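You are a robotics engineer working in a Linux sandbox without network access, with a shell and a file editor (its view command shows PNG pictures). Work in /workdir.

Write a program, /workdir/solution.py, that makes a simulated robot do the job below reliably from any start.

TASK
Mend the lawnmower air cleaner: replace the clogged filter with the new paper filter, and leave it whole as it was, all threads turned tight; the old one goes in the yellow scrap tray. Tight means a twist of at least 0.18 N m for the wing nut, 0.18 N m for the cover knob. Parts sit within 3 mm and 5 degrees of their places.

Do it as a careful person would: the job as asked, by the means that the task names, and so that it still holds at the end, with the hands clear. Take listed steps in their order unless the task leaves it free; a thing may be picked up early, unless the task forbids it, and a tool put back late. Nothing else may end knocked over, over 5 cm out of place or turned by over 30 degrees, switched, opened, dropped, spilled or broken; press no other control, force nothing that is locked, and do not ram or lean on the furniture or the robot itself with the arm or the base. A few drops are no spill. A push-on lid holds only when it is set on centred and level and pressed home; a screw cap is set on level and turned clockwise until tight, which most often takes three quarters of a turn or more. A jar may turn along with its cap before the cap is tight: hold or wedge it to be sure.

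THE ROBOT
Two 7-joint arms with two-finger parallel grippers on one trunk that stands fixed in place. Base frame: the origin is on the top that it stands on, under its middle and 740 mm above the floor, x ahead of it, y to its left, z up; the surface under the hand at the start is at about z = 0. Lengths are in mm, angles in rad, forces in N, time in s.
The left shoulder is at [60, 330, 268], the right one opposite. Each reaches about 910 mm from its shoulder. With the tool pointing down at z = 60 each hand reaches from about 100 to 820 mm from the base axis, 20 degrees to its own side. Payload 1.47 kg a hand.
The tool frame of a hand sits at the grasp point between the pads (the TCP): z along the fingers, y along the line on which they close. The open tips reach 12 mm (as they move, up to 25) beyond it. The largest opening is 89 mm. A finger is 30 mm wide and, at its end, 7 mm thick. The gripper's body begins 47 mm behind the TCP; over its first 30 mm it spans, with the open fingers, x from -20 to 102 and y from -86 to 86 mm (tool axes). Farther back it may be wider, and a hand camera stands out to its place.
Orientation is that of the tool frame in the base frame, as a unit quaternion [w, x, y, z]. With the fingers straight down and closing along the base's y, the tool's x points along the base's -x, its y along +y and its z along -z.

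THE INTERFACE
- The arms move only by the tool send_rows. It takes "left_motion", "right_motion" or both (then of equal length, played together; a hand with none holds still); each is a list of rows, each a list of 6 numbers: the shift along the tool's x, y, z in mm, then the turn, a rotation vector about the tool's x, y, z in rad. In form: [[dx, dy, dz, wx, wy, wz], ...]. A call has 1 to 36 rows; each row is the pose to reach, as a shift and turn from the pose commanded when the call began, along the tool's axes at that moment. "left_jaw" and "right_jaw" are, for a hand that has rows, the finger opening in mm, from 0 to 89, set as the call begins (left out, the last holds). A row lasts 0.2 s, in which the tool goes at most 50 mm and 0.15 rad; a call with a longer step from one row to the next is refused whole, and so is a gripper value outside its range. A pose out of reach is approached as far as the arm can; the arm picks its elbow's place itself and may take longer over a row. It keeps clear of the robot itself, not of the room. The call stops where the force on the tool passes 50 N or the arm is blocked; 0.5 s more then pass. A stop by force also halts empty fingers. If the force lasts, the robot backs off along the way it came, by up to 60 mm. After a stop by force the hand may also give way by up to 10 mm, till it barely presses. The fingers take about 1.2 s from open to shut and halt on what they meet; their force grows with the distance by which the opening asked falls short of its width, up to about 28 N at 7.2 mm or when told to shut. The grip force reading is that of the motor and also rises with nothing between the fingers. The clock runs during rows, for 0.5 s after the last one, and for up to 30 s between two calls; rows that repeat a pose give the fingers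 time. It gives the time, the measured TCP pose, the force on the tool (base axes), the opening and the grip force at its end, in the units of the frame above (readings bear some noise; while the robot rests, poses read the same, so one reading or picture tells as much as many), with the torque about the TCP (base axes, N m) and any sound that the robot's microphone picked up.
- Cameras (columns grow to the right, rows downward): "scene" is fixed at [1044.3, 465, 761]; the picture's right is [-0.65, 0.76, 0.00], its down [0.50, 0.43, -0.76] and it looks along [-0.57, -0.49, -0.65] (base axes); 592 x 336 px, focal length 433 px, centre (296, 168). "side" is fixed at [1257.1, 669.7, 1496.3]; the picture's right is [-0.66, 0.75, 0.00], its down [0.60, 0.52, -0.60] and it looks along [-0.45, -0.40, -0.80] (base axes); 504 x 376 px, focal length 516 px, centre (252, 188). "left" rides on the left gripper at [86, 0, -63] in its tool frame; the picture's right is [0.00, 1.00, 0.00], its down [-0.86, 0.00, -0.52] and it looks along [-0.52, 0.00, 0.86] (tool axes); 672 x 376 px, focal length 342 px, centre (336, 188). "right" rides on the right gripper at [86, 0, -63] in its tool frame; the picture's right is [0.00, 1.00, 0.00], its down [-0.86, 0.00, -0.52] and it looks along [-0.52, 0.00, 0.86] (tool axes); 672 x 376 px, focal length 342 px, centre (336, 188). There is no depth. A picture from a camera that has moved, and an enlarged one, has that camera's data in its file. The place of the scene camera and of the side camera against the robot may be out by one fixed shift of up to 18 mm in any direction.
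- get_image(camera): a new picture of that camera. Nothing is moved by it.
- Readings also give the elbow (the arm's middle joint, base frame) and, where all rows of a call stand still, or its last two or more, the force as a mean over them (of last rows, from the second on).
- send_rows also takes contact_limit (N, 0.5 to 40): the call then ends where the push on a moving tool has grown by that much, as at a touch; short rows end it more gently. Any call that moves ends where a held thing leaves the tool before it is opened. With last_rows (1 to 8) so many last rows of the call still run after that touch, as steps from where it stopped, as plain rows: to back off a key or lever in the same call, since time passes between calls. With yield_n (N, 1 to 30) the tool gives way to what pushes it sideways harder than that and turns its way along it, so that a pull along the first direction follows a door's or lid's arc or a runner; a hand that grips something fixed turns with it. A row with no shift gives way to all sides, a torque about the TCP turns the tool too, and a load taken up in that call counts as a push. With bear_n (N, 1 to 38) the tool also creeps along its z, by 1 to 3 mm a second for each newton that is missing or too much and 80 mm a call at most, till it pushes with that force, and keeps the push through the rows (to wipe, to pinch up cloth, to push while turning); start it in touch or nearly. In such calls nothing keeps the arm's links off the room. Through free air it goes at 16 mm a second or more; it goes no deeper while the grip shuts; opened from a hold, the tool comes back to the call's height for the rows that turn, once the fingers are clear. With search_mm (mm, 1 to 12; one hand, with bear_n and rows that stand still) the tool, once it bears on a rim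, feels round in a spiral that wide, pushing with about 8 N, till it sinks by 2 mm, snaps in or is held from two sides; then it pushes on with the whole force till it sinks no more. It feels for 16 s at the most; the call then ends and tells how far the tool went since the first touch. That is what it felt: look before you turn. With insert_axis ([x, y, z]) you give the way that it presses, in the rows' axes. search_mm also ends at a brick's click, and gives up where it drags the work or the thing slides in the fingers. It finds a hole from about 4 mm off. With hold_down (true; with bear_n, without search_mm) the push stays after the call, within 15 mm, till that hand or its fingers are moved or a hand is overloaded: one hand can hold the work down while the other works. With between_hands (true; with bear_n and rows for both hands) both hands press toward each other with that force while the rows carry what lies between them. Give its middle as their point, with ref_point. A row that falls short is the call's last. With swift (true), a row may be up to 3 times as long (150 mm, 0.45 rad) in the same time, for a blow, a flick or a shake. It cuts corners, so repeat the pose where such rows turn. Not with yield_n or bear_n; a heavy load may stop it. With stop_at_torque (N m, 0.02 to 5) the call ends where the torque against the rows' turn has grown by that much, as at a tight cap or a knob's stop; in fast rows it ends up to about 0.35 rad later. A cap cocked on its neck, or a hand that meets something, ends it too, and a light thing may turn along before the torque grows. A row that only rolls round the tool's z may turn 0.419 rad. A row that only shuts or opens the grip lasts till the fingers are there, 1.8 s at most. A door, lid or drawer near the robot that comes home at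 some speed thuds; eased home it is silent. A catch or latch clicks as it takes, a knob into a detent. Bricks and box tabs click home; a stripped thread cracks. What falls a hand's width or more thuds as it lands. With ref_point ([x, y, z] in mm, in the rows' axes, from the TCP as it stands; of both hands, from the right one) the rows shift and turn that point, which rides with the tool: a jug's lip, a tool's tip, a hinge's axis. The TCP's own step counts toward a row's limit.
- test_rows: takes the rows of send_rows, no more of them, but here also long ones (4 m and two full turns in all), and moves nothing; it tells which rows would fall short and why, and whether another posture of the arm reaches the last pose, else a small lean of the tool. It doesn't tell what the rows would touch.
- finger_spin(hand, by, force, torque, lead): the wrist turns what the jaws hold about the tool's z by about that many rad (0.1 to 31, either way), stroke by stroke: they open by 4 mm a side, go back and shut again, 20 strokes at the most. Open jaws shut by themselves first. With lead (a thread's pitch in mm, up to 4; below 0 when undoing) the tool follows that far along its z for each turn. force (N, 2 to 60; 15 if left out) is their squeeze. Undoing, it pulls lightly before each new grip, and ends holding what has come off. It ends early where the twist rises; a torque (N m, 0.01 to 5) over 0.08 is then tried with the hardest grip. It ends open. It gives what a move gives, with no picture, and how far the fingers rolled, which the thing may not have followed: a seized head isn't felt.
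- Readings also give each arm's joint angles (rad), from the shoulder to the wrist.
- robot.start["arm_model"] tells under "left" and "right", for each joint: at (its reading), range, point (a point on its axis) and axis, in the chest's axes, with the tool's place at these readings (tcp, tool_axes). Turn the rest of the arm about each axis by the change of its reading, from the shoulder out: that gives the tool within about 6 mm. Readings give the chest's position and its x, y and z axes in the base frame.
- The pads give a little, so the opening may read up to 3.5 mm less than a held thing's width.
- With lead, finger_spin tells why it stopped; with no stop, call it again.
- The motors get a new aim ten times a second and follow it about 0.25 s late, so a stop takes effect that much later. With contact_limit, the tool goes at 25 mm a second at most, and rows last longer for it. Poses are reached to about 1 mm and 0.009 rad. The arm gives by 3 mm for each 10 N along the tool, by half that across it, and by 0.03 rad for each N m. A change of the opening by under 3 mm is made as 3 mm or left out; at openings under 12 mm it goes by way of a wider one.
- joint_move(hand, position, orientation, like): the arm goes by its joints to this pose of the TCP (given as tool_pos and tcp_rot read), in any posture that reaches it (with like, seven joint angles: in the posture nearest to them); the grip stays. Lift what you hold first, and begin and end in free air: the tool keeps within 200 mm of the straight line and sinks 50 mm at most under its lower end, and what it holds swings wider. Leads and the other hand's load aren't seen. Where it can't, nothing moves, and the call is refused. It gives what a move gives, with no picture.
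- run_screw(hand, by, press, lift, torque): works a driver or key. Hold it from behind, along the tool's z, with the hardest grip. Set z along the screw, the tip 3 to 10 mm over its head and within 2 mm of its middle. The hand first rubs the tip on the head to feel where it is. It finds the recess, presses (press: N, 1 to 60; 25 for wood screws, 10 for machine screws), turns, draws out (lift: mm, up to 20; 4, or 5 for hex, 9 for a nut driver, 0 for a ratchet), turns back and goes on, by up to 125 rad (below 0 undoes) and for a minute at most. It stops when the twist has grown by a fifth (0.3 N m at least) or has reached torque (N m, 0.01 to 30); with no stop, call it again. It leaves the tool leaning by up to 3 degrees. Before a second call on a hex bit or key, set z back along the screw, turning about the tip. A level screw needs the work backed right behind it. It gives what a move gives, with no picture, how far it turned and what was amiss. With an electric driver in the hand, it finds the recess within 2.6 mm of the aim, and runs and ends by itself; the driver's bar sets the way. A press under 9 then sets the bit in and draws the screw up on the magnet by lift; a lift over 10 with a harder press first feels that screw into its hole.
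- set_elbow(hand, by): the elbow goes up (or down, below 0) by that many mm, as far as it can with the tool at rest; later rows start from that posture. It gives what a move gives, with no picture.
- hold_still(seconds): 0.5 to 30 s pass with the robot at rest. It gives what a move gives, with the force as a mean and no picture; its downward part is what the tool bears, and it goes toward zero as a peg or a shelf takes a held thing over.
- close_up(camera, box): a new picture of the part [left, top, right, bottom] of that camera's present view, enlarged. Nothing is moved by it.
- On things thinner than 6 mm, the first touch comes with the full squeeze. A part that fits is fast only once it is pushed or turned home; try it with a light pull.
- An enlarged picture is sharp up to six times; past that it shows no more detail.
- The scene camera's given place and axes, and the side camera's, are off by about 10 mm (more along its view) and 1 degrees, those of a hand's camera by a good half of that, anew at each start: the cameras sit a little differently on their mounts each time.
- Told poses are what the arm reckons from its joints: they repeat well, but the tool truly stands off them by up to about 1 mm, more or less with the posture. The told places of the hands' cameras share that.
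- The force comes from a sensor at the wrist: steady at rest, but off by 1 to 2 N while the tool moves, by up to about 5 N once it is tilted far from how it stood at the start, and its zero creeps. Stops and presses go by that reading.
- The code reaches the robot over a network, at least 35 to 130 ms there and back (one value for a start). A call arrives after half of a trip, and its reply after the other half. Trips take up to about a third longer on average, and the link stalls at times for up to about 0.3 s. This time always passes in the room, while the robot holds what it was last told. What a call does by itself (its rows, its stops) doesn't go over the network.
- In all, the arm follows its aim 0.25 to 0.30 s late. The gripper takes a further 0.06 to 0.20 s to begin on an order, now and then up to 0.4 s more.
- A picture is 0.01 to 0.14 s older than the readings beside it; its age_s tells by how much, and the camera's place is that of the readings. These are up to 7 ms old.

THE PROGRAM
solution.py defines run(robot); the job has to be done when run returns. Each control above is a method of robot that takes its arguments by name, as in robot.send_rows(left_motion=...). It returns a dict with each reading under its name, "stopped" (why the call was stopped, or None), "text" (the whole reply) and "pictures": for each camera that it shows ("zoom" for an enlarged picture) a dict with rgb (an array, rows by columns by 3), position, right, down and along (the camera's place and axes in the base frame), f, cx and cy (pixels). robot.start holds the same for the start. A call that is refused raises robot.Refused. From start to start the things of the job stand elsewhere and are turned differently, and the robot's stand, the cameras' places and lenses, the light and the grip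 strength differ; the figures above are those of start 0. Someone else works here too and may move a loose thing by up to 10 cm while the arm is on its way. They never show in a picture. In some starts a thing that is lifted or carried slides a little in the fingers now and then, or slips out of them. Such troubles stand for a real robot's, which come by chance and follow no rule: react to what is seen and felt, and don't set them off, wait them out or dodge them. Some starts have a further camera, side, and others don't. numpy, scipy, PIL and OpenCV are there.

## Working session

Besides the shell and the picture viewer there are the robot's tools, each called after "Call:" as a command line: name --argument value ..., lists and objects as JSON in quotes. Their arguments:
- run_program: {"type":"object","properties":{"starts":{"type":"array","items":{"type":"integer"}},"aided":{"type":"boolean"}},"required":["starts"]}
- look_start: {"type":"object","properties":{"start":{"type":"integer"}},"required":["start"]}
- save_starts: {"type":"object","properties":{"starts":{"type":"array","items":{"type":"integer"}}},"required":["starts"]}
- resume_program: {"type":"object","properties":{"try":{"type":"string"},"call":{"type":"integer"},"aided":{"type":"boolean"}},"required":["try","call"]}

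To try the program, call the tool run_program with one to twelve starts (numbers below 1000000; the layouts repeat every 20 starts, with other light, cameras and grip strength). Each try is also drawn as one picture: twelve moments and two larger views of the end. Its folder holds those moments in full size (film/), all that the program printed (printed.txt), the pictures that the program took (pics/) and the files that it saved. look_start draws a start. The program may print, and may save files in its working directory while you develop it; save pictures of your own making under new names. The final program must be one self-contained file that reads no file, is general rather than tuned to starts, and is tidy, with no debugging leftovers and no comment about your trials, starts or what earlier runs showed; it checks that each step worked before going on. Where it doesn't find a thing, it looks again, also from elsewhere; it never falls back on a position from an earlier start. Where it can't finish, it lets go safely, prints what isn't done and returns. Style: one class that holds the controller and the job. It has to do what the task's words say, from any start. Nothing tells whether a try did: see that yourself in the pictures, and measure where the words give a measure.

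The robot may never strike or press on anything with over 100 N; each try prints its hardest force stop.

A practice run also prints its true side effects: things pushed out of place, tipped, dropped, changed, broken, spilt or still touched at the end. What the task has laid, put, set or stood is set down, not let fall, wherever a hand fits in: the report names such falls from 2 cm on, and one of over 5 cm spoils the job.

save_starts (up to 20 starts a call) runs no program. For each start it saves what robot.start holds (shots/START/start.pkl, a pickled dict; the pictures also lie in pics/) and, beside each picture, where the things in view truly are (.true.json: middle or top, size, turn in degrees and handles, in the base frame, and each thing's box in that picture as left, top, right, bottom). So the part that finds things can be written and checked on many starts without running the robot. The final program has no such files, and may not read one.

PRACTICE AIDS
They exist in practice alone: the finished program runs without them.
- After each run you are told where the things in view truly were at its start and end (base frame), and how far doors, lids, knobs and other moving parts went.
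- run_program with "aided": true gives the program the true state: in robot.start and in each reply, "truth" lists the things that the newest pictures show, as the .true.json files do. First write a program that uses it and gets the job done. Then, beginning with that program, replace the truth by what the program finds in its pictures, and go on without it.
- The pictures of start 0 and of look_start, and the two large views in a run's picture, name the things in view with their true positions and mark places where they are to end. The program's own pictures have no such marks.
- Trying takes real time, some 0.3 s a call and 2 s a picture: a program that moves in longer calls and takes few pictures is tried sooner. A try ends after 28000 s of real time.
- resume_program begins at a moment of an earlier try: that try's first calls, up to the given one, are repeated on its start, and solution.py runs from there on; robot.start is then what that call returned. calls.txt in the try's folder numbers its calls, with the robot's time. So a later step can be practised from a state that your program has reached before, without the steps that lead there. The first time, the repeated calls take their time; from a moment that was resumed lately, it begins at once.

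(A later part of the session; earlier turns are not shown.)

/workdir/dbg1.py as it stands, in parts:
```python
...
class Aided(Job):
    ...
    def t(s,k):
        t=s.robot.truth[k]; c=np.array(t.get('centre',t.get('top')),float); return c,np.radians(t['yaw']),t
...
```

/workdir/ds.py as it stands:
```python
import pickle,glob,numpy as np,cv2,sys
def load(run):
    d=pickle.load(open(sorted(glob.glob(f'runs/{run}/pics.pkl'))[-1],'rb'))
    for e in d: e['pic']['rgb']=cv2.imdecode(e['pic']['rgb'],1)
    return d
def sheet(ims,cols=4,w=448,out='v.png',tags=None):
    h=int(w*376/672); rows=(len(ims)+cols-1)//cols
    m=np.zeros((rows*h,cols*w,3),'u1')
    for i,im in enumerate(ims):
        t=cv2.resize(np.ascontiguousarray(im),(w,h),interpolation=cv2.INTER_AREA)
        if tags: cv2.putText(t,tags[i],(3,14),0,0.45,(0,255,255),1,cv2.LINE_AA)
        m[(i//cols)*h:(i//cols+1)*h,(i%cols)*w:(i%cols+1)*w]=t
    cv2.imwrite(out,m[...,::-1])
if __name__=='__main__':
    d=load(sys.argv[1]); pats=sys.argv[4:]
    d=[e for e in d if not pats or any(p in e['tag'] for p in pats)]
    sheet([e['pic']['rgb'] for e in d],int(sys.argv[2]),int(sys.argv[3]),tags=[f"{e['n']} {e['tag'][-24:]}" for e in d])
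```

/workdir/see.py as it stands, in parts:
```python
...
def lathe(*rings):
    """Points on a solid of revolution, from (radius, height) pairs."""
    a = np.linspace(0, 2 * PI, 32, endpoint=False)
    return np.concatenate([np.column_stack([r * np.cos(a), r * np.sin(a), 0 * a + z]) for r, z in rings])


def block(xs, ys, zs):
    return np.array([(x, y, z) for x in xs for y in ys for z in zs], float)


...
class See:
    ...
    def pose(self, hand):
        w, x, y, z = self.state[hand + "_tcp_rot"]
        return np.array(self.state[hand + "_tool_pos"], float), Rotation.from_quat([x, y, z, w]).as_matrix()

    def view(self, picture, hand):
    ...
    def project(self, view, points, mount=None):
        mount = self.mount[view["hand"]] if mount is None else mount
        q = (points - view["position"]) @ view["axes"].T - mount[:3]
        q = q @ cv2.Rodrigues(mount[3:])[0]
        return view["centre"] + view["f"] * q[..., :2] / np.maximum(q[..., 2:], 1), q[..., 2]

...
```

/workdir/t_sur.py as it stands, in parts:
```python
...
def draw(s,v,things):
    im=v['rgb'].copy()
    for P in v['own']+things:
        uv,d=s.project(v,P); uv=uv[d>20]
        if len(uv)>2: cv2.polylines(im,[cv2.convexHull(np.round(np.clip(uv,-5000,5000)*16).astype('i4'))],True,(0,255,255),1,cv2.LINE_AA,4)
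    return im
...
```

View /workdir/v.png

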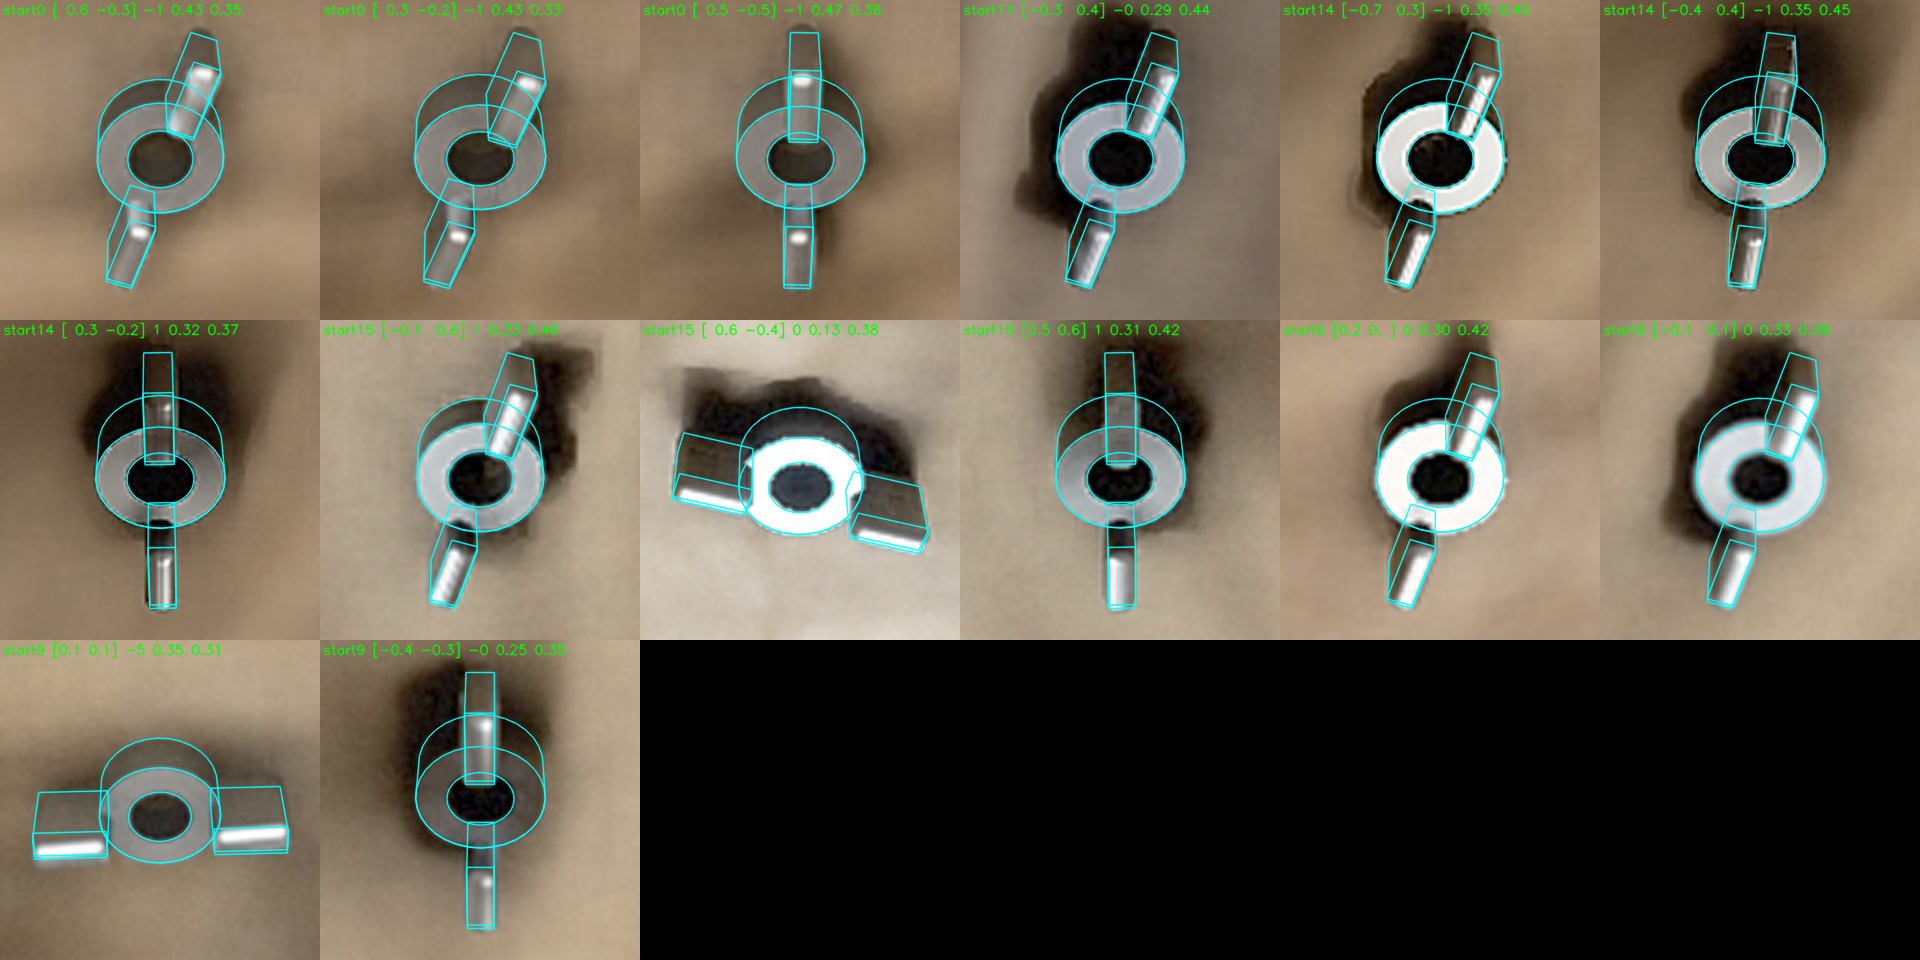

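```bash
cd /workdir
cat x1.py | head -50; cat runs/021_start9/printed.txt | head -60; cat runs/020_start11/printed.txt | head -40; tail -5 runs/017_start0/printed.txt; tail -5 runs/017_start6/printed.txt; python3 - <<'E'
import ds,numpy as np,pickle
np.set_printoptions(suppress=True,linewidth=200)
for r in ('017_start0','017_start6'):
    d=ds.load(r); t=d[5]['truth']['leaflet']; a=np.radians(t['yaw']); n=np.array([-np.sin(a),np.cos(a)]); print(r,t['centre'],t['yaw'])
    for e in d[4:]:
        if 'zoom' in e['tag']: continue
        s=e['state']; h=e['hand']; el=np.array(s[h+'_elbow']); p=np.array(s[h+'_tool_pos']); sh=np.array([60,-330 if h=='right' else 330]); u=(p[:2]-sh)/np.linalg.norm(p[:2]-sh)
        print(e['n'],e['tag'][:16].ljust(16),h[0],p.round(),el.round(),'lat',round(float(u[0]*(el[1]-sh[1])-u[1]*(el[0]-sh[0]))),'wall',round(150-(el[:2]-t['centre'][:2])@n),np.round(s[h+'_joint angles'],1))
st=pickle.load(open('shots/0/start.pkl','rb')); print(st['arm_model']['right'])
E
```

```text
class X(Aided):
    def run(s):
        s.stud=s.t('carb')[0][:2]; s.tray=at(s.t('tray')[0],0); s.leaflet=np.array([2000.,0,-PI/2]); s.pl=[]
        name='new filter'; s.places[name]=at(s.t(name)[0],0); home=s.places[name].copy()
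        s.hand=s.main='right' if s.radius('right',home)>200 and s.t('tray')[0][0]<800 else 'left'
        s.stow(HANDS[s.hand=='left']) if s.hand=='left' and home[1]<0 else None
        t_end=None
        for k in range(6):
            s.pick(name); t0=s.state['time']; print('picked',t0); dist=0
            p,R=s.aim[s.hand]; t_end=t_end or t0+90
            try:
                while s.state['time']<t_end:
                    for d in ((0,0,70),(30,0,70),(-30,0,70),(0,0,70),(0,0,10)):
                        q=s.aim[s.hand][0]; dist+=np.linalg.norm(p+d-q); s.travel([p+d])
                s.travel([p]); s.slide(p-40*UP,3); s.release(); s.travel([p+60*UP]); return
            except Trouble as e:
                print(e,'after',s.state['time']-t0,dist); s.held=None; s.travel([p+100*UP],jaw=89); s.find(name)
def run(robot):
    spy=Spy(robot); job=X(spy); spy.job=job
    try: job.run(); print('DONE')
    except Exception as e: print('FAIL',spy.n,repr(e)[:200])
(2.2, 0) slide high 14.0 [ 2.3 -0.2] [0.0, -0.3, 0.5] t 1.4
   search high 4.8 [1.6 1.7] [0.2, -1.0, 0.7] t 6.8 ['the left tool went since the first touch: [-1.0, 2.1, -9.2]', 'stopped in row 2 (left hand): it sank and bears again, or is held from two sides; the commanded pose is now the measured one'] [248. -37.  84.] 0
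   lift True
(0, -2.2) slide high 14.1 [-0.3 -2.1] [-0.4, -0.2, 0.5] t 1.4
   search high 4.6 [1.5 1.6] [-0.5, -0.5, 0.6] t 7.3 ['the left tool went since the first touch: [1.4, 4.2, -9.2]', 'stopped in row 2 (left hand): it sank and bears again, or is held from two sides; the commanded pose is now the measured one'] [248. -37.  84.] 0
   lift True
(-3, 1.5) slide high 13.9 [-3.1  1.2] [-0.4, -0.2, 0.6] t 1.4
   search high 4.7 [1.5 1.8] [0.7, -0.3, 0.7] t 7.2 ['the left tool went since the first touch: [4.2, 0.9, -9.2]', 'stopped in row 2 (left hand): it sank and bears again, or is held from two sides; the commanded pose is now the measured one'] [248. -37.  84.] 0
   lift True
(0, 0) slide high 14.1 [0. 0.] [-0.1, -0.7, 0.6] t 1.4
   search high 4.6 [1.6 2. ] [0.3, -0.5, 0.9] t 7.0 ['the left tool went since the first touch: [1.2, 2.3, -9.3]', 'stopped in row 2 (left hand): it sank and bears again, or is held from two sides; the commanded pose is now the measured one'] [248. -37.  84.] 0
   lift True
   MOVED carb [248. -37.  84.] -> [244. -31.  84.] 0 call 17 
   MOVED new filter [248. -37. 104.] -> [244. -32. 104.] 0 call 17 
   MOVED cover [247. -37. 113.] -> [245. -30. 113.] 0 call 17 
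(1, 1) slide high 14.1 [0.3 1.6] [-0.5, 0.3, 0.7] t 1.3
   search high 14.0 [3.6 5.9] [-2.5, 1.4, 6.9] t 18.5 ['the left tool went since the first touch: [3.3, 4.7, 0.0]'] [244. -31.  84.] 0
(1, 1) slide high 14.1 [3.8 5.9] [-0.3, -0.2, 0.9] t 19.5
   search high 4.8 [-2.2  7.4] [0.0, -1.0, 1.1] t 36.7 ['the left tool went since the first touch: [-6.3, 1.7, -9.3]', 'stopped in row 2 (left hand): it sank and bears again, or is held from two sides; the commanded pose is now the measured one'] [244. -31.  84.] 0
   lift True
(-1, 3.5) slide high 13.6 [-0.9  3. ] [0.1, -0.6, 0.6] t 1.4
   search high 4.6 [-2.2  7.6] [0.1, -1.1, 0.2] t 9.6 ['the left tool went since the first touch: [-1.4, 4.6, -9.2]', 'stopped in row 2 (left hand): it sank and bears again, or is held from two sides; the commanded pose is now the measured one'] [244. -31.  84.] 0
   lift True
(-1.5, -1.5) slide high 13.6 [-0.9 -1.2] [-0.5, -0.4, 0.5] t 1.3
   search high 13.7 [1.9 3.6] [-3.5, 1.3, 8.4] t 18.6 ['the left tool went since the first touch: [2.6, 5.0, 0.0]'] [244. -31.  84.] 0
(-1.5, -1.5) slide high 13.7 [2.1 4.2] [-0.7, -0.7, 0.6] t 19.6
   search high 4.6 [-2.3  7.9] [-0.4, -1.0, 0.3] t 31.7 ['the left tool went since the first touch: [-4.8, 3.8, -9.2]', 'stopped in row 2 (left hand): it sank and bears again, or is held from two sides; the commanded pose is now the measured one'] [244. -31.  84.] 0
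   lift True
DONE
(2.2, 0) slide high 42.3 [ 2.  -0.3] [0.0, -1.0, -0.3] t 3.4
   search high -1.3 [-0.1  1.7] [-0.3, -0.9, 0.4] t 9.3 ['the left tool went since the first touch: [-1.5, 1.9, -41.7]', 'stopped in row 2 (left hand): it sank and bears again, or is held from two sides; the commanded pose is now the measured one'] [153. -97.  84.] 0
   lift False
(0, -2.2) slide high 43.2 [-0.1 -2.6] [0.0, -0.4, -0.1] t 3.2
   search high -0.8 [-0.9  0.8] [-0.4, -0.5, 0.2] t 9.4 ['the left tool went since the first touch: [-0.6, 3.0, -43.2]', 'stopped in row 2 (left hand): it sank and bears again, or is held from two sides; the commanded pose is now the measured one'] [153. -97.  84.] 0
   lift False
(-3, 1.5) slide high 12.8 [-2.5  1. ] [0.3, -0.7, -0.2] t 4.6
   search high -1.3 [-0.1  1.5] [-0.1, -0.4, 0.4] t 12.7 ['the left tool went since the first touch: [1.2, 0.1, -0.1]', 'stopped in row 2 (left hand): it sank and bears again, or is held from two sides; the commanded pose is now the measured one'] [153. -97.  84.] 0
   lift False
(0, 0) slide high 11.7 [-0.2  0.6] [-1.0, 1.1, 0.1] t 4.6
   search high -1.2 [-0.3  1.5] [-0.6, -0.5, 0.7] t 8.0 ['the left tool went since the first touch: [-0.2, 1.3, -12.8]', 'stopped in row 2 (left hand): it sank and bears again, or is held from two sides; the commanded pose is now the measured one'] [153. -97.  84.] 0
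   lift False
(1, 1) slide high 11.6 [0.2 0.6] [-1.7, -0.1, 0.2] t 4.6
   search high -1.3 [-0.3  2. ] [-0.1, -0.9, 0.5] t 7.9 ['the left tool went since the first touch: [-0.5, 1.3, -12.9]', 'stopped in row 2 (left hand): it sank and bears again, or is held from two sides; the commanded pose is now the measured one'] [153. -97.  84.] 0
   lift False
(-1, 3.5) slide high -1.3 [-0.5  2. ] [0.2, -1.1, 0.7] t 5.2
   lift False
(-1.5, -1.5) slide high 42.3 [-1.4 -2.2] [0.0, 0.3, 0.2] t 3.3
   search high -1.3 [-1.   0.9] [0.0, -0.8, 0.5] t 9.4 ['the left tool went since the first touch: [0.1, 2.6, -42.5]', 'stopped in row 2 (left hand): it sank and bears again, or is held from two sides; the commanded pose is now the measured one'] [153. -97.  84.] 0
   lift False
DONE
157 nut pull True
195 nut tight 10 0.44
207 cover mounted 0.19888605612958088
210 None trouble knob stopped in row 18 (right hand): the arm was blocked (forearm on something outside); the commanded pose is now the measured one
FAIL 212 Trouble('stopped in row 1 (right hand): the arm was blocked; the commanded pose is now the measured one') ['run', 'run', 'attempt', 'recover', 'travel']
142 None trouble new filter out of reach
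145 None trouble new filter out of reach
148 None trouble new filter out of reach
151 None trouble new filter out of reach
FAIL 153 RuntimeError('new filter') ['run', 'run', 'attempt']
017_start0 [600.0, -311.0, 133.0] -178.0
3 picture          r [ 270. -250.  430.] [ -43. -115.  446.] lat 238 wall 368 [-1.  -1.1  0.5  2.   0.5  2.1  1. ]
4 picture          r [ 270. -250.  430.] [ -43. -115.  446.] lat 238 wall 368 [-1.  -1.1  0.5  2.   0.5  2.1  1. ]
7 stud calib       r [590. -50. 239.] [ 175. -100.  418.] lat 150 wall 376 [-1.8 -1.   1.6  1.3  1.   1.7  1.3]
9 stud calib       r [576. -94. 234.] [ 151. -116.  454.] lat 157 wall 361 [-1.7 -0.9  1.7  1.5  0.9  1.5  0.1]
11 stud calib       r [524. -27. 295.] [ 119. -150.  498.] lat 118 wall 328 [-1.6 -0.6  1.8  1.5  0.6  1.5 -1. ]
13 stud calib       r [568. -70. 234.] [ 154. -167.  498.] lat 102 wall 309 [-1.8 -0.6  2.   1.6  0.5  1.3 -2.1]
15 stud knob        r [578. -57. 228.] [ 157. -118.  453.] lat 142 wall 358 [-1.8 -0.8  1.8  1.5  0.8  1.5 -0.5]
47 over spot        r [390. -80.  51.] [  82. -206.  538.] lat 86 wall 273 [-1.4 -0.3  2.1  2.4  0.5  0.6 -2.6]
51 locate knob      r [390. -80.  99.] [  79. -258.  556.] lat 46 wall 221 [-1.1 -0.2  1.7  2.4  0.2  0.7 -2.4]
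53 stud cover       r [578. -57. 228.] [ 157. -126.  461.] lat 135 wall 350 [-1.8 -0.8  1.8  1.5  0.8  1.4 -0.4]
59 over spot        r [290. -20. 113.] [ -68. -193.  499.] lat 185 wall 291 [-0.5 -0.7  1.4  2.4  0.8  1.  -1. ]
63 locate cover     r [290. -20. 162.] [ -80. -207.  501.] lat 186 wall 278 [-0.4 -0.7  1.3  2.4  0.8  1.1 -1. ]
65 stud nut         r [577. -56. 228.] [ 159. -130.  465.] lat 131 wall 346 [-1.8 -0.8  1.9  1.5  0.8  1.4 -0.4]
110 over spot        r [ 439. -150.   50.] [  89. -165.  514.] lat 137 wall 314 [-1.4 -0.5  1.9  2.4  0.8  0.7 -1.6]
114 locate nut       r [ 440. -151.   94.] [  69. -187.  529.] lat 126 wall 292 [-1.3 -0.5  1.7  2.4  0.6  0.8 -1.5]
117 stud old filter  r [578. -57. 228.] [ 159. -130.  465.] lat 131 wall 346 [-1.8 -0.8  1.9  1.5  0.8  1.4 -0.4]
123 tray             r [ 815. -109.  144.] [ 296. -169.  353.] lat 88 wall 303 [-2.4 -1.2  2.1  1.   1.1  1.  -0.4]
125 over spot        r [ 815. -110.   83.] [ 299. -163.  328.] lat 93 wall 308 [-2.4 -1.3  2.1  1.   1.2  0.9 -0.5]
129 locate old filte r [ 814. -110.  137.] [ 294. -166.  350.] lat 92 wall 306 [-2.4 -1.2  2.1  1.   1.2  1.  -0.4]
131 locate new filte r [389.  72.  93.] [ 17. -97. 448.] lat 181 wall 384 [-1.2 -0.9  1.8  2.   0.9  1.1 -0.2]
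136 stud for new fil r [548.  -2. 246.] [ 139. -124.  468.] lat 127 wall 353 [-1.7 -0.8  1.9  1.4  0.7  1.5 -0.4]
138 fit/mount/pictur r [591. -51. 230.] [ 171. -127.  455.] lat 128 wall 349 [-1.9 -0.8  1.9  1.4  0.8  1.5 -0.4]
143 locate nut       r [ 440. -150.   56.] [  94. -183.  524.] lat 118 wall 296 [-1.5 -0.4  1.9  2.4  0.7  0.7 -1.5]
146 locate nut       r [ 440. -151.   56.] [  90. -173.  519.] lat 129 wall 306 [-1.4 -0.5  1.9  2.4  0.7  0.7 -1.2]
152 stud for nut     r [ 582. -104.  220.] [ 166. -190.  508.] lat 86 wall 286 [-2.  -0.5  2.2  1.6  0.4  1.2 -2.5]
154 fit/mount/pictur r [591. -50. 202.] [ 182. -166.  484.] lat 88 wall 309 [-2.  -0.6  2.2  1.5  0.5  1.3 -2.5]
199 locate cover     r [290. -20. 123.] [-114. -143.  422.] lat 251 wall 343 [-0.6 -1.1  1.4  2.4  1.1  1.3  0.8]
204 stud for cover   r [543.   8. 281.] [ 147. -146.  485.] lat 101 wall 330 [-1.8 -0.7  2.   1.3  0.6  1.5 -0.3]
206 fit/mount/pictur r [591. -50. 264.] [ 176. -149.  474.] lat 106 wall 327 [-1.9 -0.7  2.   1.3  0.7  1.5 -0.4]
213 fail right       r [401. -76. 240.] [ 120. -385.  554.] lat -80 wall 93 [-1.3  0.3  2.1  2.2 -0.3  1.2 -1.8]
214 fail scene       r [401. -76. 240.] [ 120. -385.  554.] lat -80 wall 93 [-1.3  0.3  2.1  2.2 -0.3  1.2 -1.8]
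215 fail side        r [401. -76. 240.] [ 120. -385.  554.] lat -80 wall 93 [-1.3  0.3  2.1  2.2 -0.3  1.2 -1.8]
017_start6 [560.0, -316.0, 133.0] -172.0
3 picture          r [ 270. -250.  430.] [ -76. -155.  467.] lat 212 wall 398 [-0.8 -1.   0.5  2.   0.4  2.   1.2]
4 picture          r [ 270. -250.  430.] [ -76. -155.  467.] lat 212 wall 398 [-0.8 -1.   0.5  2.   0.4  2.   1.2]
7 stud calib       l [611.  73. 239.] [238. 278. 501.] lat 28 wall 783 [ 0.2  0.5  0.3  1.4 -0.2  1.3 -1.7]
9 stud calib       l [567.  58. 234.] [200. 271. 524.] lat 14 wall 781 [ 0.3  0.4  0.2  1.6 -0.1  1.2 -0.6]
11 stud calib       l [590. 141. 295.] [188. 284. 533.] lat 0 wall 796 [0.3 0.3 0.  1.5 0.  1.4 0.6]
13 stud calib       l [582.  78. 234.] [198. 257. 522.] lat -6 wall 768 [ 0.5  0.4 -0.1  1.5  0.   1.2  1.8]
15 stud knob        l [598.  79. 228.] [218. 270. 513.] lat 12 wall 778 [ 0.3  0.4  0.2  1.5 -0.1  1.2  0. ]
47 over spot        l [439. 181.  50.] [140. 288. 552.] lat -10 wall 806 [ 0.6  0.1 -0.2  2.5  0.1  0.5  2.2]
51 locate knob      l [440. 181.  99.] [110. 310. 561.] lat -1 wall 832 [ 0.7  0.  -0.3  2.4  0.   0.7  2.2]
53 stud cover       l [598.  80. 227.] [206. 243. 512.] lat -17 wall 753 [ 0.6  0.4 -0.2  1.5  0.1  1.2 -0.1]
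59 over spot        l [560. 290. 113.] [181. 282. 536.] lat -38 wall 795 [ 0.6  0.3 -0.5  2.1  0.2  0.8  1.7]
63 locate cover     l [559. 290. 162.] [160. 295. 546.] lat -27 wall 811 [ 0.6  0.2 -0.6  2.   0.1  0.9  1.7]
65 stud nut         l [598.  80. 228.] [207. 243. 512.] lat -17 wall 753 [ 0.6  0.4 -0.2  1.5  0.1  1.2 -0.1]
110 over spot        l [450. -50.  50.] [193. 204. 503.] lat 3 wall 716 [ 0.8  0.5  0.   1.9 -0.   0.7 -1.2]
114 locate nut       l [449. -50.  94.] [180. 218. 517.] lat 3 wall 732 [ 0.7  0.4  0.   1.9 -0.   0.8 -1.2]
117 stud old filter  l [599.  79. 228.] [206. 240. 511.] lat -20 wall 750 [ 0.6  0.4 -0.2  1.5  0.1  1.2 -0.1]
123 over spot        l [349.  -9.  81.] [128. 260. 549.] lat 6 wall 781 [ 0.7  0.2  0.1  2.3 -0.   0.7 -1.8]
127 locate old filte l [350. -10. 132.] [105. 278. 558.] lat 1 wall 802 [ 0.8  0.1  0.1  2.3 -0.   0.8 -1.8]
130 locate old filte r [346. -14.  94.] [  72. -287.  562.] lat 20 wall 247 [-0.  -0.1  1.   2.7  0.5 -0.  -0.4]
135 tray             r [ 817. -110.  146.] [ 310. -237.  400.] lat 20 wall 263 [ 0.4  0.9 -0.2  1.1  0.2  0.7 -0.1]
137 over spot        r [ 815. -110.   85.] [ 320. -234.  377.] lat 19 wall 265 [ 0.4  1.  -0.2  1.1  0.2  0.6 -0.1]
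141 locate old filte r [ 815. -109.  136.] [ 312. -237.  396.] lat 18 wall 263 [ 0.4  1.  -0.2  1.   0.2  0.7 -0.1]
154 fail right       r [ 809. -111.  315.] [ 322. -253.  386.] lat 0 wall 246 [ 0.3  1.  -0.   0.5  0.   1.2 -0. ]
155 fail scene       r [ 809. -111.  315.] [ 322. -253.  386.] lat 0 wall 246 [ 0.3  1.  -0.   0.5  0.   1.2 -0. ]
156 fail side        r [ 809. -111.  315.] [ 322. -253.  386.] lat 0 wall 246 [ 0.3  1.  -0.   0.5  0.   1.2 -0. ]
{'at': [0.32166, -0.50004, 0.12671, 2.13506, 0.05829, 1.50692, -2.71469], 'range': [[-3.05433, 3.05433], [-2.02458, 2.05949], [-3.05433, 3.05433], [-0.05236, 3.15905], [-3.05433, 3.05433], [-1.65806, 3.10669], [-3.05433, 3.05433]], 'point': [[60.0, -330.0, 0.0], [60.0, -330.0, 0.0], [-73.3, -374.4, 257.2], [-32.0, -353.7, 282.1], [281.6, -205.1, 336.2], [281.6, -205.1, 336.2], [350.5, -173.8, 238.9]], 'axis': [[0.0, 0.0, 1.0], [-0.3161, 0.9487, 0.0], [-0.4548, -0.1515, 0.8776], [-0.4188, 0.906, -0.0606], [0.9074, 0.4149, -0.0675], [-0.416, 0.9094, -0.0025], [-0.0023, -0.0038, -1.0]], 'slides': [False, False, False, False, False, False, False], 'tcp': [350.1, -174.4, 89.1], 'tool_axes': [[-1.0, -0.0022, 0.0023], [-0.0022, 1.0, -0.0038], [-0.0023, -0.0038, -1.0]]}
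```

```bash
cd /workdir && cat > t_mast.py <<'E'
from t_ov import *
M=pickle.load(open('mounts.pkl','rb')); ims=[]
mast=[lathe((47,0),(47,45)),lathe((30,45),(30,90)),block((-135,62),(-35,35),(88,100)),np.vstack([lathe((20,100))+(-10,0,0),lathe((20,400))+(-10,0,0)])]+[lathe((63,0),(63,12))+(60,y,0) for y in(-330,330)]+[lathe((46,12),(46,150))+(60,y,0) for y in(-330,330)]
for r,idx in (('017_start11',(7,8,9)),('017_start14',(5,8)),('017_start13',(4,))):
    d=ds.load(r); s=See(); s.mount=M['runs/'+r]
    for i in idx:
        v=mk(s,d[i]); v['own']=[]; v['rgb']=(255*(v['rgb']/255.)**0.55).astype('u1'); ims.append(draw(s,v,mast))
d=ds.load('017_start0')
for e in d:
    if e['tag'] in('fail scene','start side','start scene'):
        c=e['pic']; s=See(); s.state=e['state']; v=s.view(c,'right'); v['own']=[]; p,R=s.pose('right')
        uv=s.project(v,p[None]+[0,0,60])[0][0]; k=3.0
        im=cv2.warpAffine((255*(c['rgb']/255.)**0.55).astype('u1'),np.array([[k,0,336-k*uv[0]],[0,k,188-k*uv[1]]]),(672,376),flags=cv2.INTER_CUBIC)
        for P in (block((70,102),(-62,62),(-77,-50)),block((-20,20),(-86,86),(-77,-47))):
            cv2.polylines(im,[cv2.convexHull(np.round((s.project(v,P@R.T+p)[0]-uv)*k+(336,188)).astype('i4'))],True,(0,255,255),1,cv2.LINE_AA)
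        ims.append(im)
ds.sheet(ims,3,660)
E
python3 t_mast.py
```

```text
(no output)
```

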